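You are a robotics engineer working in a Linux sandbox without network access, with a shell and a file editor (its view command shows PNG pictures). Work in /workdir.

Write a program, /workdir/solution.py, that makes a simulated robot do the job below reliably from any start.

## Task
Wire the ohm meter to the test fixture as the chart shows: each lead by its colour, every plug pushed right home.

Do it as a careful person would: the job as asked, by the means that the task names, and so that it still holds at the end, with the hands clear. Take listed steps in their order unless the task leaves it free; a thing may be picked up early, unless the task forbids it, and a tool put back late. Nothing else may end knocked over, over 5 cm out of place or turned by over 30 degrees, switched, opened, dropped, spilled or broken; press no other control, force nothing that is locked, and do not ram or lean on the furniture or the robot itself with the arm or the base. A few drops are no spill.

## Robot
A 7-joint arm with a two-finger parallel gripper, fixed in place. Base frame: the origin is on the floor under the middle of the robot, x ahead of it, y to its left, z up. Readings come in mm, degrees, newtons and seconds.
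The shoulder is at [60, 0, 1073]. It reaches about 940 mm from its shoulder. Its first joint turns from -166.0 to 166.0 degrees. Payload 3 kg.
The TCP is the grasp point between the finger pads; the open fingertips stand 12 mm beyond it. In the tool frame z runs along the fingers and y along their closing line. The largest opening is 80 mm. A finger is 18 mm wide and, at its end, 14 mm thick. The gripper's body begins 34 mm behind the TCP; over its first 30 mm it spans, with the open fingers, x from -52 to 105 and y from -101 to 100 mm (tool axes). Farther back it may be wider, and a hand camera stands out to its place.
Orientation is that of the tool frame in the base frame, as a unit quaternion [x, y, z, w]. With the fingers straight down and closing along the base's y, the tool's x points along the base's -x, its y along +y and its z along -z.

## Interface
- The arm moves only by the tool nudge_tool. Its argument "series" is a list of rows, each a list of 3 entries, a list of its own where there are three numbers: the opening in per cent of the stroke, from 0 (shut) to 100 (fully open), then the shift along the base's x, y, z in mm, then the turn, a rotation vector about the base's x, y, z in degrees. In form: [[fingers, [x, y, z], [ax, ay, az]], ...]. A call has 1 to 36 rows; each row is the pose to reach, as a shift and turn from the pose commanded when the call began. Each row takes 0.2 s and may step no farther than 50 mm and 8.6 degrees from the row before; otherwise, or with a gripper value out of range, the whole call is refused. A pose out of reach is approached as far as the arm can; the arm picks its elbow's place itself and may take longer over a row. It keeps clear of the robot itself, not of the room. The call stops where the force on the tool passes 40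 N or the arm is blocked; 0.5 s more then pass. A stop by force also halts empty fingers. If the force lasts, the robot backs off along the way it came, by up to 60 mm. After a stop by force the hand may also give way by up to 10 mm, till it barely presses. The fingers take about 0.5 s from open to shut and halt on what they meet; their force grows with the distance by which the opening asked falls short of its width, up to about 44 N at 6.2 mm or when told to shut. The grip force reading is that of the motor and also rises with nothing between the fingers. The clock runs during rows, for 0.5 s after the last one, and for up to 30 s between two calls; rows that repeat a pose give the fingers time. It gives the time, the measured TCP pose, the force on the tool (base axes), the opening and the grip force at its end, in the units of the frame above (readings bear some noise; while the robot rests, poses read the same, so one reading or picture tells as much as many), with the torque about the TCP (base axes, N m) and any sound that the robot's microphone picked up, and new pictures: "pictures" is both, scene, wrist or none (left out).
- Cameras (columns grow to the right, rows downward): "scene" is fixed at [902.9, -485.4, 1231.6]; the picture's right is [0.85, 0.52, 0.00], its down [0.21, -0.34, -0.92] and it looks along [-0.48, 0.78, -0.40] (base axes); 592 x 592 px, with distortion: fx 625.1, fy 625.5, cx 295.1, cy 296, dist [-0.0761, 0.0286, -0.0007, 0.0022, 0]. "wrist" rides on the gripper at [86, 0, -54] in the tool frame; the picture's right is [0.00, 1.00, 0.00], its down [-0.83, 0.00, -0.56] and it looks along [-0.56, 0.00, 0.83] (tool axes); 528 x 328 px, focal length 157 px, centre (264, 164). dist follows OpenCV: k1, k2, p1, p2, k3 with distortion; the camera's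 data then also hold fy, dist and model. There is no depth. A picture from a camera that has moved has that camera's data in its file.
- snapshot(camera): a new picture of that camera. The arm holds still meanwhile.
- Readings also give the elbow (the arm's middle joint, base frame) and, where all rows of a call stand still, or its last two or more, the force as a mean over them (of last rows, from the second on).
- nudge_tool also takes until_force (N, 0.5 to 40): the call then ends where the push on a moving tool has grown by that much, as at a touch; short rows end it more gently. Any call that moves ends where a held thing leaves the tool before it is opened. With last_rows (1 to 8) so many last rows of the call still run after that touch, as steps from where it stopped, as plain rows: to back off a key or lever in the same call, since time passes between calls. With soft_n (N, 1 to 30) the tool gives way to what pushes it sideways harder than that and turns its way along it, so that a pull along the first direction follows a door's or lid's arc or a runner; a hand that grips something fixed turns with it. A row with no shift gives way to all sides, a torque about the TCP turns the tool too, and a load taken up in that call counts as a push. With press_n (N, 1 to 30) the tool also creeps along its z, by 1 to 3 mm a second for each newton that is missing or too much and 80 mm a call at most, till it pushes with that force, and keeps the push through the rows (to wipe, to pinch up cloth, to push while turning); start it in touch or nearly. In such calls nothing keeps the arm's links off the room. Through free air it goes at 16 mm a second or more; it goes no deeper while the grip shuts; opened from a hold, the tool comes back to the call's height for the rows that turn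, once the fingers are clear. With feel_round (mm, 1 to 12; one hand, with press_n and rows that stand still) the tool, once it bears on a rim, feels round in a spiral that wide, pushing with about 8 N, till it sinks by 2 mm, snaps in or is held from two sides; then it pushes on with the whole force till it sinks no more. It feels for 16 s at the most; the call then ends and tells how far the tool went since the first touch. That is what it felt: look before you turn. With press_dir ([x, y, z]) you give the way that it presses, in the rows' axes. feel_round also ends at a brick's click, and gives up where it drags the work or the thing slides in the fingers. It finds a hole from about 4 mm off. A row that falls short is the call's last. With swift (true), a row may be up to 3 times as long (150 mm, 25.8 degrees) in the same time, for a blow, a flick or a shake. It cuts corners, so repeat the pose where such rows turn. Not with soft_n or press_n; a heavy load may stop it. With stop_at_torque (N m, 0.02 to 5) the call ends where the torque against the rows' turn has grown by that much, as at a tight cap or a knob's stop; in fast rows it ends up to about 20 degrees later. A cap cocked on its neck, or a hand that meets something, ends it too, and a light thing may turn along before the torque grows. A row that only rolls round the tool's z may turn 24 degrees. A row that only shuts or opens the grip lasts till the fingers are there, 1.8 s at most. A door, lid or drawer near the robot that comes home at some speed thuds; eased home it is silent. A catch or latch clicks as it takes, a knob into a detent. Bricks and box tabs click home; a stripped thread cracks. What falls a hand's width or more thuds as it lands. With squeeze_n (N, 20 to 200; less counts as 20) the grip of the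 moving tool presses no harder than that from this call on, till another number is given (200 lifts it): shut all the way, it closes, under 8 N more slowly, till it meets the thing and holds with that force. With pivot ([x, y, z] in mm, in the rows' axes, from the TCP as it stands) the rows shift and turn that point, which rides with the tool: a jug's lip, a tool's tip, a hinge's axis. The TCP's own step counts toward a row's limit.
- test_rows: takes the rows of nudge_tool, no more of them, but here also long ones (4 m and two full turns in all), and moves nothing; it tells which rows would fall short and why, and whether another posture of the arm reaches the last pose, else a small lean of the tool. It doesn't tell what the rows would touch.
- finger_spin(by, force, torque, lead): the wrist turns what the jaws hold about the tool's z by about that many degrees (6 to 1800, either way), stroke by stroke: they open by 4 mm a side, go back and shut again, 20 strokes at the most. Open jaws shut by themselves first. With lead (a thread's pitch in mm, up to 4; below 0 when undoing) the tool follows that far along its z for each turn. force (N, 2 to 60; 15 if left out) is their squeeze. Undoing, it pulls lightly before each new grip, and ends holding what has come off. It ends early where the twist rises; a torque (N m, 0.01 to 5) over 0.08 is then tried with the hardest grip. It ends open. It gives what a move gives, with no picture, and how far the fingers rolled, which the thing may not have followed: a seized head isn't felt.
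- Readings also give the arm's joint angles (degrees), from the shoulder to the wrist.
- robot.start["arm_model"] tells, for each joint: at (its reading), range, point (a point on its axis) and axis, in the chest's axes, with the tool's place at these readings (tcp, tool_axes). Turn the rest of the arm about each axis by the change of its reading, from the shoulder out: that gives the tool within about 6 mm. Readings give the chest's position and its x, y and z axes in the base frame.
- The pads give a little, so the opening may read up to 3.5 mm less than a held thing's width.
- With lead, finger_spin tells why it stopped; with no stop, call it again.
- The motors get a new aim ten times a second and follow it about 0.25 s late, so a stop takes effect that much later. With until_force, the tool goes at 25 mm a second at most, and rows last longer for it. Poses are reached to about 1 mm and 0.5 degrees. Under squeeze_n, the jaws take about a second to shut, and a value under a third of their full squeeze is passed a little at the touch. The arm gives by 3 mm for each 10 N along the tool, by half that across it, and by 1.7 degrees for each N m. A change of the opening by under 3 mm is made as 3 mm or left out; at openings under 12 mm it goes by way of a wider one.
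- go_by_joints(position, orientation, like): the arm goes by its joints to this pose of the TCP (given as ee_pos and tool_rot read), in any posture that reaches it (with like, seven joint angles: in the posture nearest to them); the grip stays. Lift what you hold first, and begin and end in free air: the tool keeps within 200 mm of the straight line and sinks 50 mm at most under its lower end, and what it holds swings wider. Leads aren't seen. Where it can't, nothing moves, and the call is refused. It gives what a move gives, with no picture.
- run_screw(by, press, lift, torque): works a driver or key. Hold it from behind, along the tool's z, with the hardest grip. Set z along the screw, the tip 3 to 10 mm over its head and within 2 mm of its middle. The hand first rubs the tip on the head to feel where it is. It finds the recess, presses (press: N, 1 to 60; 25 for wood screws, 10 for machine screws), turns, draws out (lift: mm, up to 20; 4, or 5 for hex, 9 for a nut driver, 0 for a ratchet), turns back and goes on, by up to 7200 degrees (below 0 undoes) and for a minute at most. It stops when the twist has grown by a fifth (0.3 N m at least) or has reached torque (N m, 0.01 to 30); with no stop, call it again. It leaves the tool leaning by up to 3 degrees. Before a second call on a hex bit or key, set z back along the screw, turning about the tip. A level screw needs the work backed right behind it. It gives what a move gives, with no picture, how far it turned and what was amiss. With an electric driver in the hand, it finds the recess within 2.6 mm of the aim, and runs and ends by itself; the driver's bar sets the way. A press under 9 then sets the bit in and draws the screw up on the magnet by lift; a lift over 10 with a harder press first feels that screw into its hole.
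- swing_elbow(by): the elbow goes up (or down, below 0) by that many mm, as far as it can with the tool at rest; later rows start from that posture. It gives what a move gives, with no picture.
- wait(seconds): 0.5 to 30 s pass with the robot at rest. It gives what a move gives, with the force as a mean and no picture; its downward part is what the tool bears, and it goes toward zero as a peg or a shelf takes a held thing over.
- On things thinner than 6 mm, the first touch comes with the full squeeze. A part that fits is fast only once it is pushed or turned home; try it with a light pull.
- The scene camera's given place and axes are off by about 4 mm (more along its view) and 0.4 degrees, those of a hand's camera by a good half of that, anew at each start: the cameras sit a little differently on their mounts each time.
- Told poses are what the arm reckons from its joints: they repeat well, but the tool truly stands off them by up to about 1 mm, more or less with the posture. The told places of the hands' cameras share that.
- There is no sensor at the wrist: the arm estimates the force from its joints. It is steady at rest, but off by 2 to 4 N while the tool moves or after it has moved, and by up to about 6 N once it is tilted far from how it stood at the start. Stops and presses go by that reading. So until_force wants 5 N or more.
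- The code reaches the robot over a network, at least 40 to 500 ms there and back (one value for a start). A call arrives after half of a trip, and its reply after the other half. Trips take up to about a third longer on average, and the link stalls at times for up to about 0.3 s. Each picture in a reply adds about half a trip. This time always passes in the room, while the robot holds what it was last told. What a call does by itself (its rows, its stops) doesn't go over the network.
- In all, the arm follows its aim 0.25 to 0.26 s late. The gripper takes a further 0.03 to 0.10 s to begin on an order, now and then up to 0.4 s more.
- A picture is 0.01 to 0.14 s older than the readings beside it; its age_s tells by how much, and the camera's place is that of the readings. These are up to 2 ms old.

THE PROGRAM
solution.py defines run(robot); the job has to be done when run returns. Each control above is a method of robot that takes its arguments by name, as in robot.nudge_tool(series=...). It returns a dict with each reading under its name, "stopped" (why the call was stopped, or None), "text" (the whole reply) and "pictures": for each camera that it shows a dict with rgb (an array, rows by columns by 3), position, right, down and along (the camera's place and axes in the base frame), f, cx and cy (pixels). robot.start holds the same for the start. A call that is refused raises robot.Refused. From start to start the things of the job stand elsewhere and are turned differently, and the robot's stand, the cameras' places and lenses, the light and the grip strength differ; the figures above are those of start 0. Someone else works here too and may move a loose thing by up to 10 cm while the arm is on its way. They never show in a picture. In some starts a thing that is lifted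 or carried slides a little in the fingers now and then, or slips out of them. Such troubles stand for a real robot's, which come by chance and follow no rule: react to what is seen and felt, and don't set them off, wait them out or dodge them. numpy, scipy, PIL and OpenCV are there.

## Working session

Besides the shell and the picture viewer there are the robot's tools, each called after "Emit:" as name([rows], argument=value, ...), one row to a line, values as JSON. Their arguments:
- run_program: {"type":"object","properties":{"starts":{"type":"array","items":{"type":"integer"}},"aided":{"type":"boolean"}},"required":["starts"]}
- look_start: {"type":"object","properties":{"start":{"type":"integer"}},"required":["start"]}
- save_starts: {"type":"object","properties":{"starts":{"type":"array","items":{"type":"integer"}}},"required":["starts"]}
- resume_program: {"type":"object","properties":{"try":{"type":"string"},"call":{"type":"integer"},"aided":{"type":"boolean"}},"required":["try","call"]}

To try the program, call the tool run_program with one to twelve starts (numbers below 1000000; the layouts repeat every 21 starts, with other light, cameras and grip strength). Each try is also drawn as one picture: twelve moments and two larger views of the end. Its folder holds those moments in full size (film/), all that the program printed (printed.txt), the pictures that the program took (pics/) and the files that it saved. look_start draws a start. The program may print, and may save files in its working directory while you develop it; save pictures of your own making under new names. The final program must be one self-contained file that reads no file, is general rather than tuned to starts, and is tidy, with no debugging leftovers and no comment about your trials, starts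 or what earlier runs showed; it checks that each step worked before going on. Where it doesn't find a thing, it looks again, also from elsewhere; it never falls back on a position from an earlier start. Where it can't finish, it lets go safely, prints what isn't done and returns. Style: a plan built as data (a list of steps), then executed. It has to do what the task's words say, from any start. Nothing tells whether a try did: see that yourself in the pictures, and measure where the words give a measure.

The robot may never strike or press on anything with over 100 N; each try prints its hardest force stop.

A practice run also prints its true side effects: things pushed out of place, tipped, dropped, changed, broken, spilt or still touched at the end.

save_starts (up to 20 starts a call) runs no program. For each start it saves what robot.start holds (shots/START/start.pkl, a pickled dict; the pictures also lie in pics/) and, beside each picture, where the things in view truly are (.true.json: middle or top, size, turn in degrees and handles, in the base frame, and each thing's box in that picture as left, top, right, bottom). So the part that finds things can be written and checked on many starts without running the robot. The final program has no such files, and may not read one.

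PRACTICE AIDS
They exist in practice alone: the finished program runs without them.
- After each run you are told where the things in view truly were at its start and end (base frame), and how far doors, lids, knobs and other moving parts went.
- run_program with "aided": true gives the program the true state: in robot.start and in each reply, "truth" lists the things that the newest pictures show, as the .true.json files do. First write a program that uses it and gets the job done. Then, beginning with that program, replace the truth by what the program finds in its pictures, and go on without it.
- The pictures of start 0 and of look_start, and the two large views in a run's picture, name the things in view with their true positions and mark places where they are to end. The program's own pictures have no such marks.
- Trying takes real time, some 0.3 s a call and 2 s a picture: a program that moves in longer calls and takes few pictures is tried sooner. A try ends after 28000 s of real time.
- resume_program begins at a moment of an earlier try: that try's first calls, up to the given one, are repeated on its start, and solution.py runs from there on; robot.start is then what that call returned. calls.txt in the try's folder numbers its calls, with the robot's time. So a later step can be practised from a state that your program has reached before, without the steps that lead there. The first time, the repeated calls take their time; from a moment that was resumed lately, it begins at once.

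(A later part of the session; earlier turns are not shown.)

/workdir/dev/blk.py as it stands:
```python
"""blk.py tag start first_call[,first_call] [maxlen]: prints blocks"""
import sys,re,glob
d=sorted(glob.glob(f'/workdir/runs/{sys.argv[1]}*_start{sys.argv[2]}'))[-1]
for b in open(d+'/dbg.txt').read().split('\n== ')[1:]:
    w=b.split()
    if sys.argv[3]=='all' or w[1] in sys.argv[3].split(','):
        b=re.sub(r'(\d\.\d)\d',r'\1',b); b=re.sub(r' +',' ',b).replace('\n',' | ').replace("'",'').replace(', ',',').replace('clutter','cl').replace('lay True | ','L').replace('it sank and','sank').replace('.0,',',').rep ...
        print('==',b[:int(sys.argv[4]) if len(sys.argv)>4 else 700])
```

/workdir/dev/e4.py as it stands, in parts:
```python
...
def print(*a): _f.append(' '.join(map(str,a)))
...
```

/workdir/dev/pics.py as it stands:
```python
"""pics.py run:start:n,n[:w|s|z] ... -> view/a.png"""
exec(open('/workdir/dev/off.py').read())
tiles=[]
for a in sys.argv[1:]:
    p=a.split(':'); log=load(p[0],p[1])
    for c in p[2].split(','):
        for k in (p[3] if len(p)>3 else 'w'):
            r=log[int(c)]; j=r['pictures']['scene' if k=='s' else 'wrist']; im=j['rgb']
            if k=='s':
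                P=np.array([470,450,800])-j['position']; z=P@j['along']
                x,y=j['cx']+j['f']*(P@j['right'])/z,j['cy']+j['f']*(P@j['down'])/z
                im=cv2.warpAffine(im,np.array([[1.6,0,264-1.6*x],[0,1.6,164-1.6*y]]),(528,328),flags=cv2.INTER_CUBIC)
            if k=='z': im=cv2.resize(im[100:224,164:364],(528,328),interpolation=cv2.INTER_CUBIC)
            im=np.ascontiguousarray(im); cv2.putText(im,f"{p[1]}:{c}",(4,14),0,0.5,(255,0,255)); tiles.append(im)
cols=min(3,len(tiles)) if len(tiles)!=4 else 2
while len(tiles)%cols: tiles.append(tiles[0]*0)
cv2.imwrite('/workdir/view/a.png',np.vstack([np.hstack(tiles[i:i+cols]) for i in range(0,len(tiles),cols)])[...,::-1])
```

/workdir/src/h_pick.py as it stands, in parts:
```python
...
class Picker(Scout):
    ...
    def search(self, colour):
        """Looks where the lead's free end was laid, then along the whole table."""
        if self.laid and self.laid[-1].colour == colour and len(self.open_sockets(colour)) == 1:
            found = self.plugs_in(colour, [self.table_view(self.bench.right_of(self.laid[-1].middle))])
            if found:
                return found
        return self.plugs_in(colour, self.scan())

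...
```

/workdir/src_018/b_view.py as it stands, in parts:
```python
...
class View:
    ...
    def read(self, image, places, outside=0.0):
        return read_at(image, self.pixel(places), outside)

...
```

Emit:
run_program(starts=[7,13,1,2,17,15,18,3,6,4,5,14], aided=true)

```text
start 7: the program ran to its end; ended at 1051 s after 494 calls; force stops 0; side effects: none; picture: runs/021_start7/film.png
truly, at the start (base frame, mm): red lead middle [139.0, 625.0, 742.0]; red plug middle [255.0, 530.0, 746.0], turned -125.0 degrees; red plug middle [226.0, 502.0, 746.0], turned -132.0 degrees; yellow lead middle [471.0, 264.0, 743.0]; yellow plug middle [328.0, 311.0, 746.0], turned -138.0 degrees; yellow plug middle [345.0, 344.0, 746.0], turned 10.0 degrees; blue lead middle [742.0, 193.0, 742.0]; blue plug middle [607.0, 128.0, 746.0], turned 116.0 degrees; blue plug middle [595.0, 166.0, 746.0], turned 129.0 degrees; black lead middle [170.0, 515.0, 742.0]; black plug middle [283.0, 418.0, 746.0], turned -13.0 degrees; black plug middle [254.0, 391.0, 746.0], turned -110.0 degrees; green lead middle [417.0, 348.0, 743.0]; green plug middle [307.0, 450.0, 746.0], turned 40.0 degrees; green plug middle [338.0, 475.0, 746.0], turned 40.0 degrees; ohm meter middle [332.0, 651.0, 767.0], turned -45.0 degrees
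truly, at the end (base frame, mm): red lead middle [375.0, 643.0, 833.0]; red plug middle [249.0, 680.0, 806.0], turned 101.0 degrees; red plug middle [454.0, 489.0, 806.0], turned 50.0 degrees; yellow lead middle [337.0, 582.0, 819.0]; yellow plug middle [277.0, 652.0, 806.0], turned -154.0 degrees; yellow plug middle [425.0, 516.0, 806.0], turned 38.0 degrees; blue lead middle [458.0, 563.0, 821.0]; blue plug middle [513.0, 435.0, 806.0], turned 78.0 degrees; blue plug middle [305.0, 624.0, 806.0], turned 35.0 degrees; black lead middle [486.0, 534.0, 827.0]; black plug middle [543.0, 408.0, 806.0], turned 83.0 degrees; black plug middle [334.0, 595.0, 806.0], turned 35.0 degrees; green lead middle [468.0, 583.0, 825.0]; green plug middle [484.0, 462.0, 806.0], turned 40.0 degrees; green plug middle [362.0, 567.0, 806.0], turned -125.0 degrees; ohm meter middle [332.0, 651.0, 767.0], turned -45.0 degrees
All ten plugs are home.

start 13: the program ran to its end; ended at 1118 s after 498 calls; force stops 0; side effects: none; picture: runs/021_start13/film.png
truly, at the start (base frame, mm): red lead middle [176.0, 721.0, 742.0]; red plug middle [302.0, 639.0, 746.0], turned -119.0 degrees; red plug middle [276.0, 609.0, 746.0], turned -125.0 degrees; yellow lead middle [467.0, 407.0, 742.0]; yellow plug middle [321.0, 437.0, 746.0], turned -121.0 degrees; yellow plug middle [334.0, 475.0, 746.0], turned -118.0 degrees; blue lead middle [704.0, 347.0, 743.0]; blue plug middle [614.0, 223.0, 746.0], turned 138.0 degrees; blue plug middle [590.0, 254.0, 746.0], turned -42.0 degrees; black lead middle [97.0, 619.0, 740.0]; black plug middle [241.0, 582.0, 746.0], turned 69.0 degrees; black plug middle [227.0, 545.0, 746.0], turned 69.0 degrees; green lead middle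 [604.0, 426.0, 744.0]; green plug middle [467.0, 488.0, 746.0], turned -122.0 degrees; green plug middle [489.0, 521.0, 746.0], turned -123.0 degrees
truly, at the end (base frame, mm): red lead middle [412.0, 749.0, 829.0]; red plug middle [284.0, 786.0, 806.0], turned 114.0 degrees; red plug middle [517.0, 603.0, 806.0], turned 48.0 degrees; yellow lead middle [414.0, 722.0, 832.0]; yellow plug middle [312.0, 758.0, 806.0], turned -158.0 degrees; yellow plug middle [490.0, 633.0, 806.0], turned 45.0 degrees; blue lead middle [450.0, 666.0, 816.0]; blue plug middle [341.0, 730.0, 806.0], turned -143.0 degrees; blue plug middle [571.0, 544.0, 806.0], turned 46.0 degrees; black lead middle [519.0, 629.0, 834.0]; black plug middle [597.0, 514.0, 806.0], turned 20.0 degrees; black plug middle [369.0, 702.0, 806.0], turned -126.0 degrees; green lead middle [506.0, 640.0, 861.0]; green plug middle [397.0, 673.0, 806.0], turned 134.0 degrees; green plug middle [544.0, 574.0, 806.0], turned 43.0 degrees; ohm meter middle [368.0, 757.0, 767.0], turned -45.0 degrees
All ten plugs are home.

start 1: the program ran to its end; ended at 986 s after 495 calls; force stops 0; side effects: none; picture: runs/021_start1/film.png
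truly, at the start (base frame, mm): red lead middle [266.0, 556.0, 742.0]; red plug middle [380.0, 459.0, 746.0], turned -126.0 degrees; red plug middle [351.0, 432.0, 746.0], turned -133.0 degrees; yellow lead middle [516.0, 146.0, 744.0]; yellow plug middle [399.0, 243.0, 746.0], turned -118.0 degrees; yellow plug middle [428.0, 264.0, 746.0], turned -139.0 degrees; blue lead middle [755.0, 218.0, 742.0]; blue plug middle [682.0, 87.0, 746.0], turned 151.0 degrees; blue plug middle [650.0, 111.0, 746.0], turned 164.0 degrees; black lead middle [64.0, 527.0, 742.0]; black plug middle [199.0, 464.0, 746.0], turned 50.0 degrees; black plug middle [178.0, 430.0, 746.0], turned -8.0 degrees; green lead middle [462.0, 219.0, 743.0]; green plug middle [375.0, 345.0, 746.0], turned 26.0 degrees; green plug middle [416.0, 357.0, 746.0], turned 37.0 degrees; test fixture middle [555.0, 398.0, 777.0], turned -46.0 degrees
truly, at the end (base frame, mm): red lead middle [403.0, 509.0, 830.0]; red plug middle [500.0, 400.0, 806.0], turned -135.0 degrees; red plug middle [320.0, 610.0, 806.0], turned -59.0 degrees; yellow lead middle [410.0, 495.0, 831.0]; yellow plug middle [348.0, 581.0, 806.0], turned 89.0 degrees; yellow plug middle [472.0, 428.0, 806.0], turned 42.0 degrees; blue lead middle [520.0, 480.0, 822.0]; blue plug middle [556.0, 343.0, 806.0], turned 89.0 degrees; blue plug middle [376.0, 553.0, 806.0], turned 37.0 degrees; black lead middle [478.0, 434.0, 828.0]; black plug middle [404.0, 525.0, 806.0], turned 42.0 degrees; black plug middle [584.0, 314.0, 806.0], turned -86.0 degrees; green lead middle [514.0, 462.0, 830.0]; green plug middle [528.0, 371.0, 806.0], turned 60.0 degrees; green plug middle [433.0, 496.0, 806.0], turned -130.0 degrees; test fixture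 middle [555.0, 398.0, 777.0], turned -46.0 degrees
All ten plugs are home.

start 2: the program ran to its end; ended at 1298 s after 604 calls; force stops 0; side effects: none; picture: runs/021_start2/film.png
truly, at the start (base frame, mm): red lead middle [208.0, 635.0, 742.0]; red plug middle [324.0, 542.0, 746.0], turned -125.0 degrees; red plug middle [296.0, 514.0, 746.0], turned -131.0 degrees; yellow lead middle [405.0, 282.0, 742.0]; yellow plug middle [288.0, 375.0, 746.0], turned -148.0 degrees; yellow plug middle [317.0, 403.0, 746.0], turned -145.0 degrees; blue lead middle [701.0, 250.0, 742.0]; blue plug middle [602.0, 137.0, 746.0], turned 139.0 degrees; blue plug middle [576.0, 167.0, 746.0], turned 152.0 degrees; black lead middle [109.0, 537.0, 741.0]; black plug middle [251.0, 489.0, 746.0], turned 63.0 degrees; black plug middle [233.0, 453.0, 746.0], turned 63.0 degrees; green lead middle [535.0, 387.0, 742.0]; green plug middle [392.0, 432.0, 746.0], turned -139.0 degrees; green plug middle [409.0, 468.0, 746.0], turned 77.0 degrees; ohm meter middle [368.0, 686.0, 767.0], turned -45.0 degrees
truly, at the end (base frame, mm): red lead middle [398.0, 613.0, 843.0]; red plug middle [284.0, 716.0, 806.0], turned 48.0 degrees; red plug middle [501.0, 517.0, 806.0], turned -24.0 degrees; yellow lead middle [413.0, 577.0, 813.0]; yellow plug middle [312.0, 687.0, 806.0], turned -148.0 degrees; yellow plug middle [469.0, 541.0, 806.0], turned 54.0 degrees; blue lead middle [452.0, 555.0, 817.0]; blue plug middle [565.0, 470.0, 806.0], turned 78.0 degrees; blue plug middle [341.0, 659.0, 806.0], turned 52.0 degrees; black lead middle [504.0, 565.0, 840.0]; black plug middle [598.0, 446.0, 806.0], turned 48.0 degrees; black plug middle [369.0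, 631.0, 806.0], turned -133.0 degrees; green lead middle [500.0, 297.0, 745.0]; green plug middle [545.0, 170.0, 746.0], turned 61.0 degrees; green plug middle [368.0, 412.0, 746.0], turned -133.0 degrees; ohm meter middle [368.0, 686.0, 767.0], turned -45.0 degrees
Not done: the green plug is not home in the meter; the green plug is not home in the fixture

start 17: the program ran to its end; ended at 1328 s after 587 calls; force stops 1, the hardest at 40 N; side effects: none; picture: runs/021_start17/film.png
truly, at the start (base frame, mm): red lead middle [269.0, 630.0, 742.0]; red plug middle [367.0, 513.0, 746.0], turned -147.0 degrees; red plug middle [330.0, 497.0, 746.0], turned -153.0 degrees; yellow lead middle [491.0, 249.0, 742.0]; yellow plug middle [361.0, 328.0, 746.0], turned -126.0 degrees; yellow plug middle [390.0, 358.0, 746.0], turned -137.0 degrees; blue lead middle [772.0, 341.0, 742.0]; blue plug middle [766.0, 191.0, 746.0], turned -168.0 degrees; blue plug middle [727.0, 198.0, 746.0], turned -130.0 degrees; black lead middle [154.0, 516.0, 742.0]; black plug middle [281.0, 435.0, 746.0], turned 26.0 degrees; black plug middle [255.0, 405.0, 746.0], turned -117.0 degrees; green lead middle [598.0, 265.0, 742.0]; green plug middle [475.0, 348.0, 746.0], turned -150.0 degrees; green plug middle [501.0, 381.0, 746.0], turned 76.0 degrees; ohm meter middle [438.0, 615.0, 767.0], turned -45.0 degrees
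truly, at the end (base frame, mm): red lead middle [485.0, 554.0, 834.0]; red plug middle [355.0, 645.0, 806.0], turned -132.0 degrees; red plug middle [550.0, 440.0, 806.0], turned -27.0 degrees; yellow lead middle [453.0, 496.0, 801.0]; yellow plug middle [383.0, 617.0, 806.0], turned 76.0 degrees; yellow plug middle [521.0, 467.0, 806.0], turned 60.0 degrees; blue lead middle [523.0, 447.0, 827.0]; blue plug middle [608.0, 385.0, 806.0], turned -55.0 degrees; blue plug middle [411.0, 588.0, 806.0], turned -131.0 degrees; black lead middle [537.0, 440.0, 822.0]; black plug middle [440.0, 560.0, 806.0], turned 36.0 degrees; black plug middle [638.0, 358.0, 806.0], turned -168.0 degrees; green lead middle [598.0, 265.0, 742.0]; green plug middle [475.0, 348.0, 746.0], turned -161.0 degrees; green plug middle [501.0, 381.0, 746.0], turned -136.0 degrees; test fixture middle [605.0, 440.0, 777.0], turned -43.0 degrees
Not done: the green plug is not home in the meter; the green plug is not home in the fixture

start 15: the program ran to its end; ended at 1199 s after 549 calls; force stops 0; side effects: none; picture: runs/021_start15/film.png
truly, at the start (base frame, mm): red lead middle [33.0, 706.0, 743.0]; red plug middle [155.0, 614.0, 746.0], turned 11.0 degrees; red plug middle [134.0, 604.0, 746.0], turned 117.0 degrees; yellow lead middle [391.0, 267.0, 742.0]; yellow plug middle [261.0, 341.0, 746.0], turned -139.0 degrees; yellow plug middle [285.0, 373.0, 746.0], turned -136.0 degrees; blue lead middle [661.0, 364.0, 742.0]; blue plug middle [594.0, 229.0, 746.0], turned 154.0 degrees; blue plug middle [561.0, 252.0, 746.0], turned 166.0 degrees; black lead middle [80.0, 597.0, 743.0]; black plug middle [194.0, 503.0, 746.0], turned 37.0 degrees;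 black plug middle [167.0, 473.0, 746.0], turned 43.0 degrees; green lead middle [470.0, 362.0, 742.0]; green plug middle [350.0, 452.0, 746.0], turned -158.0 degrees; green plug middle [378.0, 480.0, 746.0], turned 58.0 degrees
truly, at the end (base frame, mm): red lead middle [306.0, 648.0, 829.0]; red plug middle [451.0, 542.0, 806.0], turned -128.0 degrees; red plug middle [214.0, 716.0, 806.0], turned -158.0 degrees; yellow lead middle [350.0, 636.0, 824.0]; yellow plug middle [242.0, 687.0, 806.0], turned -139.0 degrees; yellow plug middle [424.0, 572.0, 806.0], turned 30.0 degrees; blue lead middle [421.0, 566.0, 823.0]; blue plug middle [270.0, 659.0, 806.0], turned -150.0 degrees; blue plug middle [503.0, 482.0, 806.0], turned 49.0 degrees; black lead middle [427.0, 598.0, 826.0]; black plug middle [529.0, 451.0, 806.0], turned 32.0 degrees; black plug middle [298.0, 631.0, 806.0], turned -13.0 degrees; green lead middle [414.0, 531.0, 817.0]; green plug middle [327.0, 603.0, 806.0], turned 54.0 degrees; green plug middle [477.0, 512.0, 806.0], turned -40.0 degrees; ohm meter middle [297.0, 686.0, 767.0], turned -45.0 degrees
All ten plugs are home.

start 18: the program ran to its end; ended at 1190 s after 549 calls; force stops 0; side effects: none; picture: runs/021_start18/film.png
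truly, at the start (base frame, mm): red lead middle [172.0, 636.0, 742.0]; red plug middle [288.0, 541.0, 746.0], turned -125.0 degrees; red plug middle [259.0, 514.0, 746.0], turned -132.0 degrees; yellow lead middle [457.0, 267.0, 742.0]; yellow plug middle [314.0, 312.0, 746.0], turned -125.0 degrees; yellow plug middle [331.0, 348.0, 746.0], turned -122.0 degrees; blue lead middle [721.0, 275.0, 742.0]; blue plug middle [679.0, 131.0, 746.0], turned 164.0 degrees; blue plug middle [643.0, 147.0, 746.0], turned 177.0 degrees; black lead middle [150.0, 523.0, 742.0]; black plug middle [254.0, 415.0, 746.0], turned 13.0 degrees; black plug middle [222.0, 392.0, 746.0], turned -131.0 degrees; green lead middle [539.0, 303.0, 742.0]; green plug middle [398.0, 354.0, 746.0], turned -155.0 degrees; green plug middle [417.0, 390.0, 746.0], turned 81.0 degrees; test fixture middle [553.0, 452.0, 777.0], turned -43.0 degrees
truly, at the end (base frame, mm): red lead middle [398.0, 524.0, 834.0]; red plug middle [284.0, 645.0, 806.0], turned 84.0 degrees; red plug middle [498.0, 451.0, 806.0], turned 12.0 degrees; yellow lead middle [374.0, 531.0, 815.0]; yellow plug middle [313.0, 617.0, 807.0], turned -154.0 degrees; yellow plug middle [468.0, 479.0, 806.0], turned 54.0 degrees; blue lead middle [463.0, 477.0, 830.0]; blue plug middle [341.0, 588.0, 806.0], turned -135.0 degrees; blue plug middle [556.0, 397.0, 806.0], turned 57.0 degrees; black lead middle [496.0, 520.0, 837.0]; black plug middle [369.0, 560.0, 806.0], turned 105.0 degrees; black plug middle [585.0, 369.0, 806.0], turned 52.0 degrees; green lead middle [503.0, 548.0, 829.0]; green plug middle [397.0, 532.0, 806.0], turned 144.0 degrees; green plug middle [527.0, 424.0, 806.0], turned -118.0 degrees; ohm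 meter middle [368.0, 615.0, 767.0], turned -45.0 degrees
All ten plugs are home.

start 3: the program ran to its end; ended at 1357 s after 605 calls; force stops 0; side effects: none; picture: runs/021_start3/film.png
truly, at the start (base frame, mm): red lead middle [265.0, 606.0, 742.0]; red plug middle [388.0, 520.0, 746.0], turned -121.0 degrees; red plug middle [361.0, 491.0, 746.0], turned -127.0 degrees; yellow lead middle [400.0, 222.0, 730.0]; yellow plug middle [326.0, 351.0, 746.0], turned 18.0 degrees; yellow plug middle [364.0, 364.0, 746.0], turned 18.0 degrees; blue lead middle [712.0, 303.0, 742.0]; blue plug middle [704.0, 153.0, 746.0], turned 177.0 degrees; blue plug middle [664.0, 161.0, 746.0], turned -170.0 degrees; black lead middle [179.0, 545.0, 742.0]; black plug middle [304.0, 463.0, 746.0], turned 25.0 degrees; black plug middle [278.0, 433.0, 746.0], turned -118.0 degrees; green lead middle [520.0, 318.0, 742.0]; green plug middle [399.0, 407.0, 746.0], turned -158.0 degrees; green plug middle [427.0, 436.0, 746.0], turned 58.0 degrees
truly, at the end (base frame, mm): red lead middle [265.0, 605.0, 742.0]; red plug middle [384.0, 514.0, 746.0], turned 54.0 degrees; red plug middle [362.0, 494.0, 746.0], turned -136.0 degrees; yellow lead middle [425.0, 592.0, 829.0]; yellow plug middle [348.0, 652.0, 806.0], turned -126.0 degrees; yellow plug middle [506.0, 519.0, 806.0], turned 102.0 degrees; blue lead middle [369.0, 601.0, 790.0]; blue plug middle [350.0, 587.0, 780.0], turned 164.0 degrees; blue plug middle [308.0, 667.0, 804.0], turned 131.0 degrees; black lead middle [530.0, 519.0, 844.0]; black plug middle [605.0, 393.0, 806.0], turned 54.0 degrees; black plug middle [404.0, 595.0, 806.0], turned -144.0 degrees; green lead middle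 [525.0, 330.0, 742.0]; green plug middle [399.0, 407.0, 746.0], turned 139.0 degrees; green plug middle [415.0, 432.0, 746.0], turned 55.0 degrees; ohm meter middle [403.0, 651.0, 767.0], turned -45.0 degrees
Not done: the red plug is not home in the meter; the red plug is not home in the fixture; the blue plug is not home in the meter; the blue plug is not home in the fixture; the green plug is not home in the meter; the green plug is not home in the fixture

start 6: the program ran to its end; ended at 1289 s after 537 calls; force stops 1, the hardest at 40 N; side effects: none; picture: runs/021_start6/film.png
truly, at the start (base frame, mm): red lead middle [307.0, 599.0, 742.0]; red plug middle [457.0, 585.0, 746.0], turned -99.0 degrees; red plug middle [447.0, 546.0, 746.0], turned -87.0 degrees; yellow lead middle [565.0, 346.0, 742.0]; yellow plug middle [427.0, 410.0, 746.0], turned -132.0 degrees; yellow plug middle [452.0, 442.0, 746.0], turned 68.0 degrees; blue lead middle [732.0, 333.0, 743.0]; blue plug middle [708.0, 183.0, 746.0], turned 178.0 degrees; blue plug middle [673.0, 197.0, 746.0], turned 135.0 degrees; black lead middle [320.0, 658.0, 744.0]; black plug middle [369.0, 518.0, 746.0], turned -173.0 degrees; black plug middle [328.0, 507.0, 746.0], turned 39.0 degrees; green lead middle [637.0, 354.0, 743.0]; green plug middle [519.0, 442.0, 746.0], turned -128.0 degrees; green plug middle [538.0, 469.0, 746.0], turned -145.0 degrees
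truly, at the end (base frame, mm): red lead middle [304.0, 608.0, 742.0]; red plug middle [450.0, 589.0, 746.0], turned -54.0 degrees; red plug middle [442.0, 542.0, 746.0], turned -104.0 degrees; yellow lead middle [565.0, 346.0, 742.0]; yellow plug middle [427.0, 409.0, 746.0], turned 64.0 degrees; yellow plug middle [452.0, 442.0, 746.0], turned -130.0 degrees; blue lead middle [539.0, 475.0, 790.0]; blue plug middle [641.0, 489.0, 806.0], turned -97.0 degrees; blue plug middle [432.0, 390.0, 746.0], turned -129.0 degrees; black lead middle [316.0, 659.0, 744.0]; black plug middle [367.0, 519.0, 746.0], turned 36.0 degrees; black plug middle [328.0, 509.0, 746.0], turned -169.0 degrees; green lead middle [631.0, 344.0, 744.0]; green plug middle [519.0, 441.0, 746.0], turned -137.0 degrees; green plug middle [531.0, 453.0, 746.0], turned -140.0 degrees; ohm meter middle [474.0, 721.0, 767.0], turned -45.0 degrees
Not done: the red plug is not home in the meter; the red plug is not home in the fixture; the yellow plug is not home in the meter; the yellow plug is not home in the fixture; the blue plug is not home in the meter; the black plug is not home in the meter; the black plug is not home in the fixture; the green plug is not home in the meter; the green plug is not home in the fixture

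start 4: the program ran to its end; ended at 1299 s after 631 calls; force stops 0; side effects: none; picture: runs/021_start4/film.png
truly, at the start (base frame, mm): red lead middle [142.0, 564.0, 742.0]; red plug middle [287.0, 533.0, 746.0], turned -74.0 degrees; red plug middle [276.0, 495.0, 746.0], turned -113.0 degrees; yellow lead middle [465.0, 176.0, 742.0]; yellow plug middle [347.0, 268.0, 746.0], turned -147.0 degrees; yellow plug middle [376.0, 296.0, 746.0], turned -144.0 degrees; blue lead middle [713.0, 244.0, 742.0]; blue plug middle [715.0, 94.0, 746.0], turned -171.0 degrees; blue plug middle [675.0, 99.0, 746.0], turned -169.0 degrees; black lead middle [106.0, 524.0, 744.0]; black plug middle [235.0, 454.0, 746.0], turned 60.0 degrees; black plug middle [216.0, 420.0, 746.0], turned 51.0 degrees; green lead middle [605.0, 238.0, 742.0]; green plug middle [492.0, 315.0, 746.0], turned -124.0 degrees; green plug middle [506.0, 352.0, 746.0], turned 76.0 degrees; test fixture middle [595.0, 419.0, 777.0], turned -42.0 degrees
truly, at the end (base frame, mm): red lead middle [449.0, 569.0, 835.0]; red plug middle [319.0, 610.0, 806.0], turned 92.0 degrees; red plug middle [540.0, 418.0, 806.0], turned 51.0 degrees; yellow lead middle [446.0, 488.0, 822.0]; yellow plug middle [348.0, 581.0, 806.0], turned -171.0 degrees; yellow plug middle [510.0, 445.0, 806.0], turned 46.0 degrees; blue lead middle [504.0, 437.0, 829.0]; blue plug middle [376.0, 553.0, 806.0], turned -149.0 degrees; blue plug middle [599.0, 364.0, 806.0], turned 42.0 degrees; black lead middle [548.0, 454.0, 826.0]; black plug middle [404.0, 525.0, 806.0], turned 28.0 degrees; black plug middle [628.0, 337.0, 806.0], turned 6.0 degrees; green lead middle [523.0, 509.0, 825.0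]; green plug middle [433.0, 496.0, 806.0], turned 29.0 degrees; green plug middle [569.0, 391.0, 806.0], turned -135.0 degrees; ohm meter middle [403.0, 580.0, 767.0], turned -45.0 degrees
All ten plugs are home.

start 5: the program ran to its end; ended at 1286 s after 577 calls; force stops 0; side effects: none; picture: runs/021_start5/film.png
truly, at the start (base frame, mm): red lead middle [104.0, 708.0, 742.0]; red plug middle [213.0, 605.0, 746.0], turned -130.0 degrees; red plug middle [182.0, 580.0, 746.0], turned -136.0 degrees; yellow lead middle [357.0, 221.0, 741.0]; yellow plug middle [285.0, 353.0, 746.0], turned 21.0 degrees; yellow plug middle [322.0, 367.0, 746.0], turned 21.0 degrees; blue lead middle [556.0, 285.0, 742.0]; blue plug middle [477.0, 158.0, 746.0], turned 160.0 degrees; blue plug middle [446.0, 183.0, 746.0], turned -161.0 degrees; black lead middle [138.0, 570.0, 742.0]; black plug middle [223.0, 444.0, 746.0], turned -3.0 degrees; black plug middle [184.0, 432.0, 746.0], turned -156.0 degrees; green lead middle [413.0, 327.0, 742.0]; green plug middle [340.0, 458.0, 746.0], turned 138.0 degrees; green plug middle [378.0, 472.0, 746.0], turned 55.0 degrees; test fixture middle [487.0, 529.0, 777.0], turned -50.0 degrees
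truly, at the end (base frame, mm): red lead middle [457.0, 411.0, 785.0]; red plug middle [432.0, 535.0, 806.0], turned 86.0 degrees; red plug middle [502.0, 189.0, 746.0], turned 23.0 degrees; yellow lead middle [332.0, 623.0, 821.0]; yellow plug middle [406.0, 566.0, 806.0], turned -7.0 degrees; yellow plug middle [242.0, 687.0, 806.0], turned -150.0 degrees; blue lead middle [393.0, 619.0, 824.0]; blue plug middle [483.0, 474.0, 806.0], turned 36.0 degrees; blue plug middle [270.0, 659.0, 806.0], turned 3.0 degrees; black lead middle [423.0, 595.0, 828.0]; black plug middle [298.0, 631.0, 806.0], turned 100.0 degrees; black plug middle [509.0, 443.0, 806.0], turned 38.0 degrees; green lead middle [413.0, 518.0, 809.0]; green plug middle [458.0, 504.0, 806.0], turned 41.0 degrees; green plug middle [327.0, 603.0, 806.0], turned -53.0 degrees; ohm meter middle [297.0, 686.0, 767.0], turned -45.0 degrees
Not done: the red plug is not home in the meter

start 14: the program ran to its end; ended at 1339 s after 613 calls; force stops 0; side effects: ts green lead a on the floor; ts green lead b on the floor; picture: runs/021_start14/film.png
truly, at the start (base frame, mm): red lead middle [151.0, 739.0, 743.0]; red plug middle [243.0, 620.0, 746.0], turned -142.0 degrees; red plug middle [208.0, 600.0, 746.0], turned 25.0 degrees; yellow lead middle [467.0, 213.0, 742.0]; yellow plug middle [386.0, 339.0, 746.0], turned -166.0 degrees; yellow plug middle [422.0, 356.0, 746.0], turned -166.0 degrees; blue lead middle [744.0, 314.0, 742.0]; blue plug middle [697.0, 171.0, 746.0], turned 162.0 degrees; blue plug middle [661.0, 189.0, 746.0], turned 174.0 degrees; black lead middle [197.0, 600.0, 742.0]; black plug middle [281.0, 476.0, 746.0], turned -36.0 degrees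; black plug middle [245.0, 458.0, 746.0], turned -121.0 degrees; green lead middle [540.0, 377.0, 742.0]; green plug middle [408.0, 439.0, 746.0], turned -138.0 degrees; green plug middle [424.0, 475.0, 746.0], turned 73.0 degrees
truly, at the end (base frame, mm): red lead middle [425.0, 651.0, 821.0]; red plug middle [498.0, 523.0, 806.0], turned -145.0 degrees; red plug middle [284.0, 716.0, 806.0], turned 48.0 degrees; yellow lead middle [406.0, 607.0, 824.0]; yellow plug middle [467.0, 549.0, 806.0], turned -99.0 degrees; yellow plug middle [312.0, 687.0, 806.0], turned 49.0 degrees; blue lead middle [465.0, 549.0, 822.0]; blue plug middle [341.0, 659.0, 806.0], turned -141.0 degrees; blue plug middle [560.0, 472.0, 806.0], turned 55.0 degrees; black lead middle [450.0, 482.0, 825.0]; black plug middle [591.0, 447.0, 806.0], turned 48.0 degrees; black plug middle [369.0, 631.0, 806.0], turned -133.0 degrees; green lead middle [413.0, 284.0, 4.0]; green plug middle [333.0, 92.0, 6.0], turned 117.0 degrees; ohm meter middle [368.0, 686.0, 767.0], turned -45.0 degrees; test fixture middle [553.0, 527.0, 777.0], turned -39.0 degrees
Not done: the green plug is not home in the meter; the green plug is not home in the fixture
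```

```bash
cd /workdir; cat runs/021_*/dbg.txt | grep TROUBLE | sed -E 's/ #[0-9]+//g; s/(red|blue|green|yellow)/C/' | cut -c1-70 | sort | uniq -c | sort -rn; cat > dev/story.py <<'EOF'
"""story.py tag: one line a run"""
import sys,glob,re
for d in sorted(glob.glob(f'/workdir/runs/{sys.argv[1]}_start*'),key=lambda d:int(d.split('start')[1])):
    T={int(l.split()[0]):float(l.split()[1]) for l in open(d+'/calls.txt') if l.split()[0].isdigit()}
    out=[]
    for b in open(d+'/dbg.txt').read().split('\n== ')[1:]:
        h=b.split()
        if h[0]=='check': continue
        k='+' if 'SNAP' in b else 'L' if 'landing' in b and 'TROUBLE' not in b else '-'
        if 'TROUBLE' in b: k='!'+re.search(r'TROUBLE (.*)',b)[1].replace(h[0],'').replace('the ','').replace(' ','')[:14]
        n=len(re.findall(r'\nenter',b))
        out.append('%s%s%s%s'%({'black':'K'}.get(h[0],h[0][0].upper()),h[1],k,'(e%d)'%n if n>2 else ''))
    print(d.split('start')[1]+':',' '.join(out))
EOF
python3 dev/story.py 021
```

```text
      5 TROUBLE the C plug did not go home in the meter
      4 TROUBLE there is no way to lift the C lead
      3 TROUBLE there is no way to the C lead
      2 TROUBLE the C plug did not go home in the fixture
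      1 TROUBLE there is no room to take the C plug
      1 TROUBLE the fingers did not get the C lead squarely
      1 TROUBLE the black plug did not go home in the fixture
      1 TROUBLE the arm was stopped on its way: the held thing left the tool; 
      1 TROUBLE the C lead slipped out of the fingers
      1 TROUBLE the C lead is caught
1: B34+ B84+ K117+ K161+ Y195- G207+ G250+ R282- Y294+ Y337+ R367- R379L R410+ R454+
2: B36+(e3) B87!plugdidnotgoho(e3) B156- B170+ B204+ Y235+ Y281+ K311+ K356+ R386- G398- R408- R418L R449+ R497+ G545- G557L
3: B36+ B83!plugdidnotgoho(e3) B155- B169+ B203!plugdidnotgoho(e3) B273- B287+(e5) B355- B359!leadslippedout B396- Y408+ Y453+ K498+(e3) K553+(e3)
4: B33+ B76+ Y108+ Y153+ K186+(e3) K240- K244+ K275+ R306+ R351+(e3) G389- G401- G411!thereisnowayto G432- G443!thereisnoroomt G457- G469!fingersdidnotg G484- G497L G528+(e3) G584+
5: B35+ B78+ Y111!thereisnowayto Y142- K154+ K196+ G226+(e3) G281- G285+ G316+ R342- Y354- Y364L Y396+ Y442+ R472- R484L R514+
6: B45+(e3) B116!plugdidnotgoho(e7) B206- B209+ B239!plugdidnotgoho(e3) B307- B320+(e3) B381- B396!plugdidnotgoho(e6) B476+
7: B35+ B84+ Y124!thereisnowayto Y155+ Y204+ K240+ K288+ R321+ R365+ G398+ G444+
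13: B44+ B87+ Y120+ Y164+ K194+ K239+ R270+ R330+ G359- G371- G381L G411+ G452+
14: B35+ B83+ Y113+(e3) Y166!plugdidnotgoho(e3) Y234- Y247+ Y278+ K308+ K352+(e3) R393+(e3) R467+ G499- G511- G521!leadiscaught G540- G551!armwasstoppedo
15: Y35+ Y81+ B112+(e4) B191+ K224+ K268+(e10) R348!thereisnowayto R382+ R429+ G456+ G506+
17: K35+ K84!plugdidnotgoho(e5) K162+ Y190+ Y241+ B273!thereisnowayto B288!thereisnowayto B299- R309- G319- B329!thereisnowayto B342- B352L B377+ B423+ R454- R466L R496+ R537+
18: B34+ B77+ Y109+(e3) Y161+(e3) K202+ K248+ G283- R295- G305- G315L G343+ G389+ R420- R432L R461+ R505+
```

```bash
cd /workdir && python3 dev/blk.py 021 2 87,156 800; python3 dev/blk.py 021 3 83,155,203,273,355,359 800; python3 dev/blk.py 021 6 45,116,206,239 900
```

```text
== blue 87 #16 | found [(u440 d218 e185 h-109,0.0)] [((40,0,0),2)] #17 | close u439 d218 e184 h-109 0.0 moved 1.0 | take (40,0,0) cl 0.8 high 0.1 | width 11.1 #18 | slide 0.3 T(ax-0 tilt0) | carry (meter,2) 6 wound 0.0 | LLLlay True #19 | slide -1.7 T(ax-2 tilt1) | enter 0 0 7.4 [-0.2,0. ,-7.5] | push -0.2 20.0 no snap #20 | slide -3.9 T(ax-4 tilt-0) | sweep False [0.4,0.2,1. ] | enter 0 0 6.1 [ 0.2,0.3,-6.2] | regrip 10.9 | push -0.0 22.0 no snap #21 | slide -2.7 T(ax-3 tilt-0) | sweep False [0.5,0.4,1.7] | enter 0 0 6.9 [ 0.3,-0.1,-7. ] | regrip 11.1 | push 2.4 2.8 no snap #22 | TROUBLE the blue plug did not go home in the meter
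== blue 156 #23 #24 #25 #26 | found [] []
== blue 83 #16 | found [(u436 d239 e112 h-115,0.0)] [((40,0,0),2)] #17 | close u436 d239 e112 h-115 0.0 moved 0.4 | take (40,0,0) cl 0.0 high -0.0 | width 10.8 #18 | slide -0.7 T(ax0 tilt0) | carry (meter,2) 6 wound 0.0 | LLLlay True #19 | slide -1.9 T(ax-1 tilt-0) | enter 0 0 1.0 [ -0.2,-0.1,-11.5] | push -3.2 20.7 no snap #20 | slide -6.5 T(ax-7 tilt1) | sweep False [0.8,0.3,2.2] | enter 0 0 1.9 [ -0.4,-0.5,-11.7] | regrip 10.8 | push -1.3 16.9 no snap #21 | slide -4.3 T(ax-4 tilt0) | sweep False [-0.7,0.8,2.2] | enter 0 0 4.9 [ 0.1,-0.3,-12.2] | regrip 10.8 | push -0.8 19.7 no snap #22 | TROUBLE the blue plug did not go home in the meter
== blue 155 #23 #24 #25 #26 | found [] []
== blue 203 #29 | found [(u-348 d196 e75 h-179,0.0)] [((40,0,0),6)] #30 | close u-348 d196 e75 h-180 0.0 moved 0.0 | take (40,0,0) cl 8.9 high -0.2 | width 10.8 #31 | slide 1.1 T(ax1 tilt0) | carry (fixture,3) 12 wound 0.0 | LLLlay True #32 | slide -0.9 T(ax-0 tilt-0) | enter 0 0 1.3 [ -0. ,-0.2,-11. ] | push -0.8 24.6 no snap #33 | slide -3.7 T(ax-3 tilt1) | sweep False [ 0.1,-0.2,0.9] | enter 0 0 1.9 [ 0.1,-0. ,-11.5] | regrip 10.8 | push -0.9 22.0 no snap #34 | slide -2.7 T(ax-3 tilt1) | sweep False [-0.9,-0.6,1.6] | enter 0 0 6.3 [ 0.2,0.6,-6.4] | regrip 10.8 | push -1.0 17.5 no snap #35 | TROUBLE the blue plug did not go home in the fixture
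== blue 273 #36 #37 #38 #39 | found [] []
== blue 355 #44 | found [(u61 d196 e52 h82,0.0)] []
== blue 359 |  [366 t=808] nudge_tool pop [ 1. ,0.3,-1.8] #45 | landing u420 d204 e160 h-90 f110 (fixture,3) 25.3 | TROUBLE the blue lead slipped out of the fingers |  [374 t=836] nudge_tool thud,thud [ 0.3,0.1,-2.1] #46 | again meter 0.0 #47 | H m0 None T? | H m1 None T? | H m2 None T? | H m3 None T? | H m4 None T? #48 | again fixture 0.0 #49 | H f1 None T? | H f0 None T? | H f3 None T? | H f4 None T? | H f2 None T?
== blue 45 #12 #13 #14 | found [(u389 d214 e78 h-152,0.0),(u424 d233 e93 h-150,0.0)] [((40,0,0),2),((40,0,0),6)] #15 | close u388 d213 e79 h-151 0.0 moved 0.8 | take (40,0,0) cl 0.0 high 0.8 | width 10.7 #16 | slide 0.3 T(ax0 tilt-1) | landing u440 d228 e140 h-90 f126 (fixture,3) 12.2 | carry (fixture,3) 0 wound 0.0 #17 | slide -0.9 T(ax-2 tilt1) | enter high 0 2.8 #18 | slide -0.5 T(ax-2 tilt1) | sweep False [ 1.3,-0.6,1.1] | enter 0 0 3.0 [ -1.1,0.2,-13.1] | regrip 11.0 | push 0.1 15.3 no snap #19 | slide -1.9 T(ax-3 tilt-0) | sweep False [ 0.2,-0.5,1.1] | enter 0 0 5.2 [ -0.8,-0.4,-12.6] | regrip 11.0 | push -1.1 -1.3 SNAP
== blue 116 #20 | found [(u423 d206 e162 h-99,0.0)] [((40,0,0),3)] #21 | close u424 d207 e161 h-99 0.0 moved 1.3 | take (40,0,0) cl 0.0 high 0.6 | width 10.7 #22 | slide -0.7 T(ax0 tilt0) | carry (meter,2) 0 wound 0.0 | LLLlay True #23 | slide -0.9 T(ax-3 tilt4) | enter 0 0 1.6 [ -0.5,0.5,-12.1] | push -1.5 19.7 no snap #24 | slide -4.5 T(ax-6 tilt1) | sweep False [ 0.5,-0.3,1. ] | enter 0 0 0.4 [-0.7,-0.4,-0.4] | enter 10 0 0.2 [-0.4,-0. ,-3.4] | enter -7 0 2.7 [-0.2,0.8,-1.9] | enter 10 1.5 1.4 [-1.8,-0.6,-5.7] | enter 10 -1.5 5.3 [ 1.7,0.3,-12.6] | regrip 10.9 | push -6.4 6.4 no snap #25 | slide -5.3 T(ax-7 tilt74) | sweep False [-0.2,0.3,1.7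] | enter 0 0 10.9 [ -0.5,-0.5,-10.9] | regrip 10.3 | push -6.5 4.6 no snap #26 | TROUBLE the blue plug did not go home in the meter
== blue 206 #27 | found [(u408 d196 e148 h112,0.0)] []
== blue 239 #30 | found [(u-254 d182 e54 h177,0.0)] [((40,0,0),6)] #31 | close u-254 d182 e54 h177 0.0 moved 0.2 | take (40,0,0) cl 15.4 high 0.5 | width 11.0 #32 | slide -2.1 T(ax-4 tilt-2) | carry (fixture,3) 0 wound 0.0 | LLLlay True #33 | slide -2.5 T(ax-4 tilt1) | enter 0 0 9.1 [ 0.8,0.1,-9.1] | push 2.0 1.7 no snap #34 | slide -1.1 T(ax-5 tilt2) | sweep False [0.9,0.2,1.9] | enter 0 0 2.6 [ 0.5,-0.4,-14.3] | regrip 11.0 | push 2.1 -2.7 no snap #35 | slide -0.5 T(ax-2 tilt0) | sweep False [ 0.5,-0.3,1.7] | enter 0 0 5.9 [ 0.8,-0.2,-5.9] | regrip 10.9 | push 0.3 0.3 no snap #36 | TROUBLE the blue plug did not go home in the fixture
```

```bash
cd /workdir && python3 dev/pics.py 021:2:19,20,22 021:3:19,21,33 021:6:17,23,33
```

```text
(no output)
```

View /workdir/view/a.png

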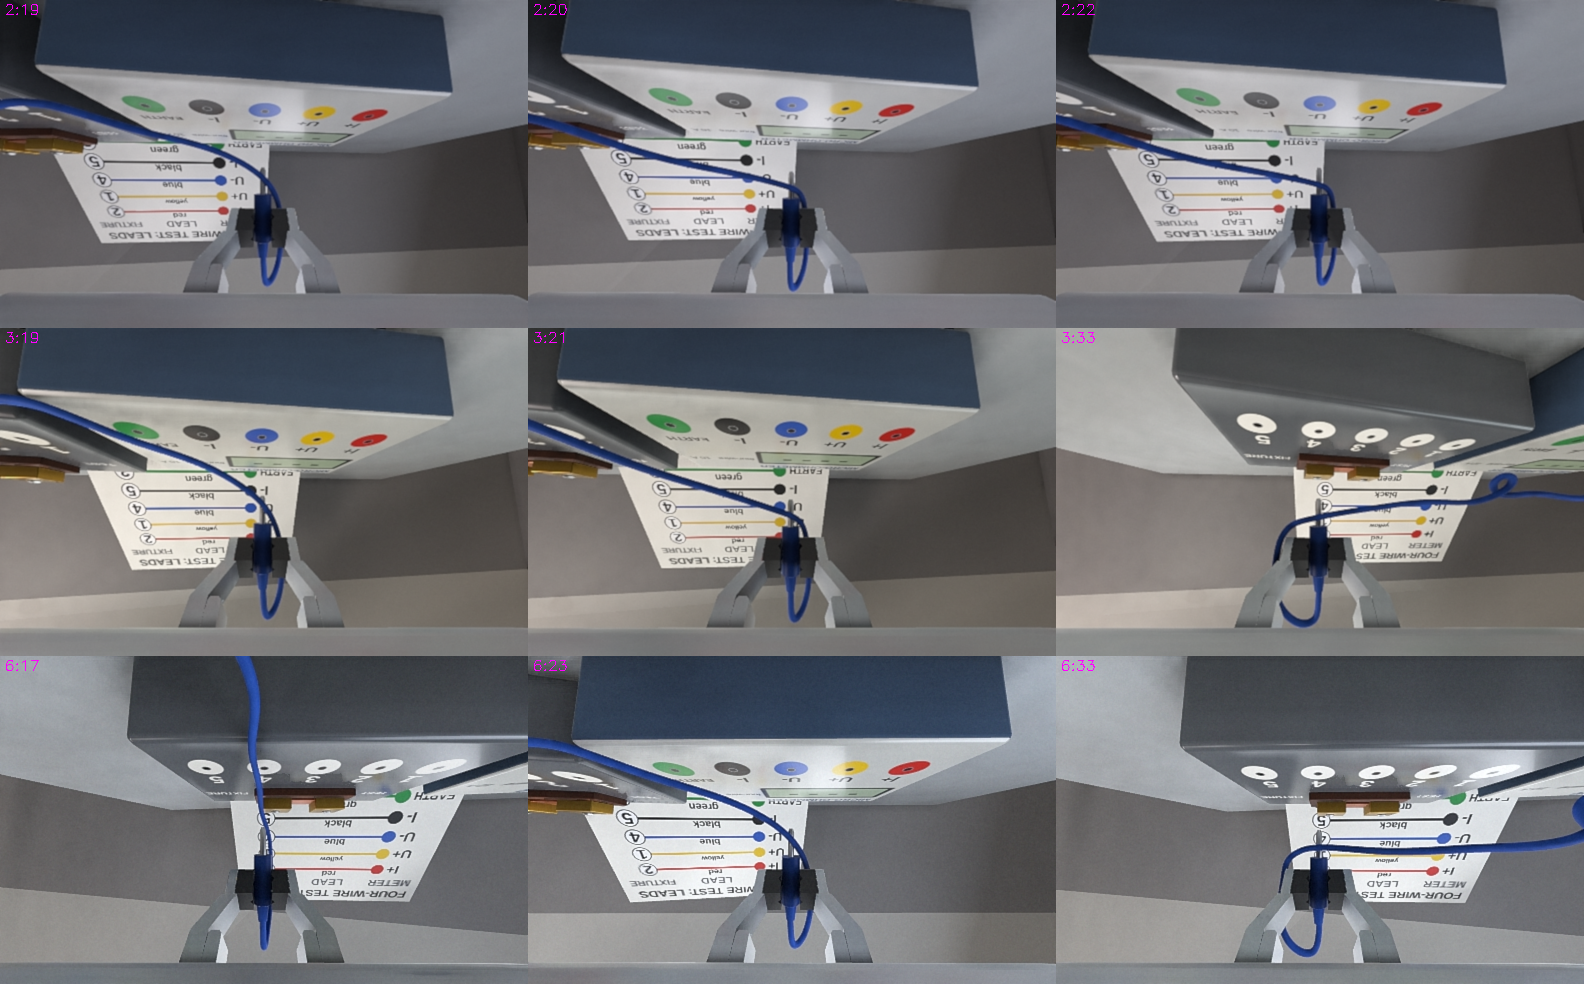

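```bash
cd /workdir && python3 dev/blk.py 021 17 273,288,329 420; python3 dev/blk.py 021 7 124 420; python3 dev/blk.py 021 4 186,240,411,443,469 450;  python3 dev/blk.py 021 5 111,226,281 520; python3 dev/blk.py 021 14 499,511,521,540,551 420; python3 dev/blk.py 021 15 268 1200
```

```text
== blue 273 #37 #38 #39 | found [(u408 d176 e241 h-145,0.0)] [((40,14,0),25)] | no route | TROUBLE there is no way to the blue lead
== blue 288 #40 #41 #42 | found [(u375 d143 e218 h-144,0.0)] [((40,0,0),7)] | no route | TROUBLE there is no way to the blue lead
== blue 329 #52 #53 #54 | found [(u408 d176 e241 h-145,0.0)] [((40,14,0),30)] | no route | TROUBLE there is no way to the blue lead
== yellow 124 #20 #21 #22 | found [(u112 d147 e98 h108,0.0),(u123 d183 e63 h109,0.0)] [((40,0,0),9),((40,0,0),21)] #23 | close u109 d148 e98 h108 0.0 moved 2.7 | take (40,0,0) cl 19.5 high 0.2 | width 10.4 #24 | slide -0.1 T(ax1 tilt-2) | landing u320 d190 e82 h-90 f190 (fixture,0) 4.2 | refused it found no way there; nothing moved | TROUBLE there is no way to lift the yellow lead
== black 186 #30 #31 #32 | found [(u-159 d138 e98 h-75,0.0),(u-148 d174 e61 h-84,0.0)] [((40,0,0),3),((40,0,0),3)] #33 | close u-160 d137 e98 h-75 0.0 moved 1.1 | take (40,0,0) cl 0.0 high 0.1 | width 10.4 #34 | slide 0.1 T(ax0 tilt-1) | landing u-60 d147 e88 h90 f190 (fixture,4) 1.0 | carry (fixture,4) 0 wound 0.0 #35 | slide 0.1 T(ax-0 tilt3) | enter 0 0 0.1 [-0.1,-0.2,-0.1] | enter 10 0 0.3 [-0.5,0.1,-0.7] | enter -7 0 0.5 [ 0.3,-0.8,-7. ] | push
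== black 240 #36 | found [(u-70 d119 e116 h123,0.0)] []
== green 411 | found [(u131 d72 e184 h113,0.0),(u115 d35 e222 h114,0.0)] [((0,0,-12),10),((0,-24,-16),44)] #59 | close u128 d74 e182 h113 0.0 moved 3.6 | take (0,0,-12) cl 0.0 high 0.1 | width 10.4 | landing u120 d152 e104 h90 f174 None 0.8 | refused it found no way there; nothing moved | TROUBLE there is no way to lift the green lead
== green 443 | found [(u115 d34 e222 h112,0.0)] [((0,-24,-16),41)] #63 | close u111 d37 e219 h112 0.0 moved 3.9 #64 | close u112 d36 e220 h111 0.0 moved 0.4 #65 | close u112 d37 e219 h112 0.0 moved 0.4 | TROUBLE there is no room to take the green plug
== green 469 | found [] [] #69 | cord u237 d73 e189 h67 (0,0,-7) | take (0,0,-7) cl 0.0 high 0.0 | width 0.0 | TROUBLE F! get the green lead squarely
== yellow 111 #20 #21 #22 | found [(u128 d161 e95 h66,0.0),(u111 d199 e59 h66,0.0)] [((40,0,0),9),((40,0,0),30)] #23 | close u126 d161 e95 h66 0.0 moved 1.6 | take (40,0,0) cl 12.1 high -0.4 | width 11.0 #24 | slide -0.7 T(ax-0 tilt0) | landing u-380 d221 e72 h90 f206 (meter,1) 10.5 | refused it found no way there; nothing moved | TROUBLE there is no way to lift the yellow lead
== green 226 #38 #39 #40 | found [(u92 d50 e209 h66,0.0),(u75 d88 e173 h66,0.0)] [((40,-14,0),14)] #41 | close u74 d89 e172 h66 0.0 moved 1.3 | take (40,-14,0) cl 5.4 high -0.3 | width 11.0 #42 | slide 2.1 T(ax2 tilt-1) | landing u-140 d163 e72 h90 f206 (fixture,2) 2.0 | carry (fixture,2) -6 wound 0.0 #43 | slide 0.7 T(ax2 tilt1) | enter 0 0 -0.6 [-0.7,-0.1,0.7] | enter 10 0 0.6 [-0. ,0.1,-1.2] | enter -7 0 4.7 [-0.2,-0.7,-6.3] | push -4.1 20.6 SNAP
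== green 281 #44 | found [(u-120 d122 e113 h127,0.0)] []
== green 499 #65 #66 #67 | found [(u84 d88 e161 h114,0.0),(u70 d49 e199 h111,0.0)] []
== green 511 #68 #69 #70 | found [(u84 d89 e160 h114,0.0),(u71 d49 e199 h111,0.0)] []
== green 521 | found [(u84 d89 e160 h114,0.0),(u71 d49 e199 h111,0.0)] [((0,0,-12),10),((0,24,-16),29)] #71 | close u83 d89 e160 h114 0.0 moved 0.4 | take (0,0,-12) cl 0.0 high 0.8 | width 10.9 | landing u80 d162 e86 h90 f190 None 0.8 | snag 245.9 True | TROUBLE the green lead is caught
== green 540 #72 #73 #74 | found [(u82 d88 e161 h113,0.0),(u72 d48 e200 h106,0.0)] []
== green 551 | found [(u72 d48 e200 h106,0.0)] [] #75 | cord u146 d74 e181 h97 (0,0,-7) | take (0,0,-7) cl 35.6 high 1.0 | width 2.7 | landing u160 d154 e102 h90 f174 None 0.8 |  [575 t=1278] go_by_joints the held thing left the tool; the commanded pose is now the measured one [-1.4,0.3,-0.2] | TROUBLE the arm was stopped on its way: the held thing left the tool; the commanded pose is now the measured one |  [576 t=1280
== black 268 #38 | found [(u-82 d150 e85 h119,0.1)] [((40,0,0),8)] #39 | close u-82 d150 e85 h120 0.1 moved 0.5 | take (40,0,0) cl 0.0 high 0.2 | width 10.9 #40 | slide -0.9 T(ax-0 tilt-1) | carry (meter,3) 6 wound 0.0 | LLLlay True #41 | slide -2.3 T(ax-1 tilt1) | enter 0 0 -0.5 [-0.2,-0.2,0.6] | enter 10 0 -0.7 [ 0.3,2. ,-0.3] | enter -7 0 -0.5 [0.1,0.7,0.3] | enter 10 1.5 -0.5 [-2.8,-0.3,0.7] | enter 10 -1.5 -0.5 [ 0.9,2.7,-8. ] | push 6.5 1.9 no snap #42 | slide -2.3 T(ax-2 tilt2) | sweep False [0.6,0.6,1.2] | enter 0 0 -0.6 [-0.2,0.3,0.7] | enter 10 0 -0.5 [ 0.5,1.6,-0.4] | enter -7 0 -0.5 [ 0.6,1.6,-0.4] | enter 10 1.5 -0.3 [-0.1,1. ,0.3] | enter 10 -1.5 -0.6 [ 1. ,2.3,-7.7] | regrip 10.9 | push -1.6 21.4 SNAP
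```

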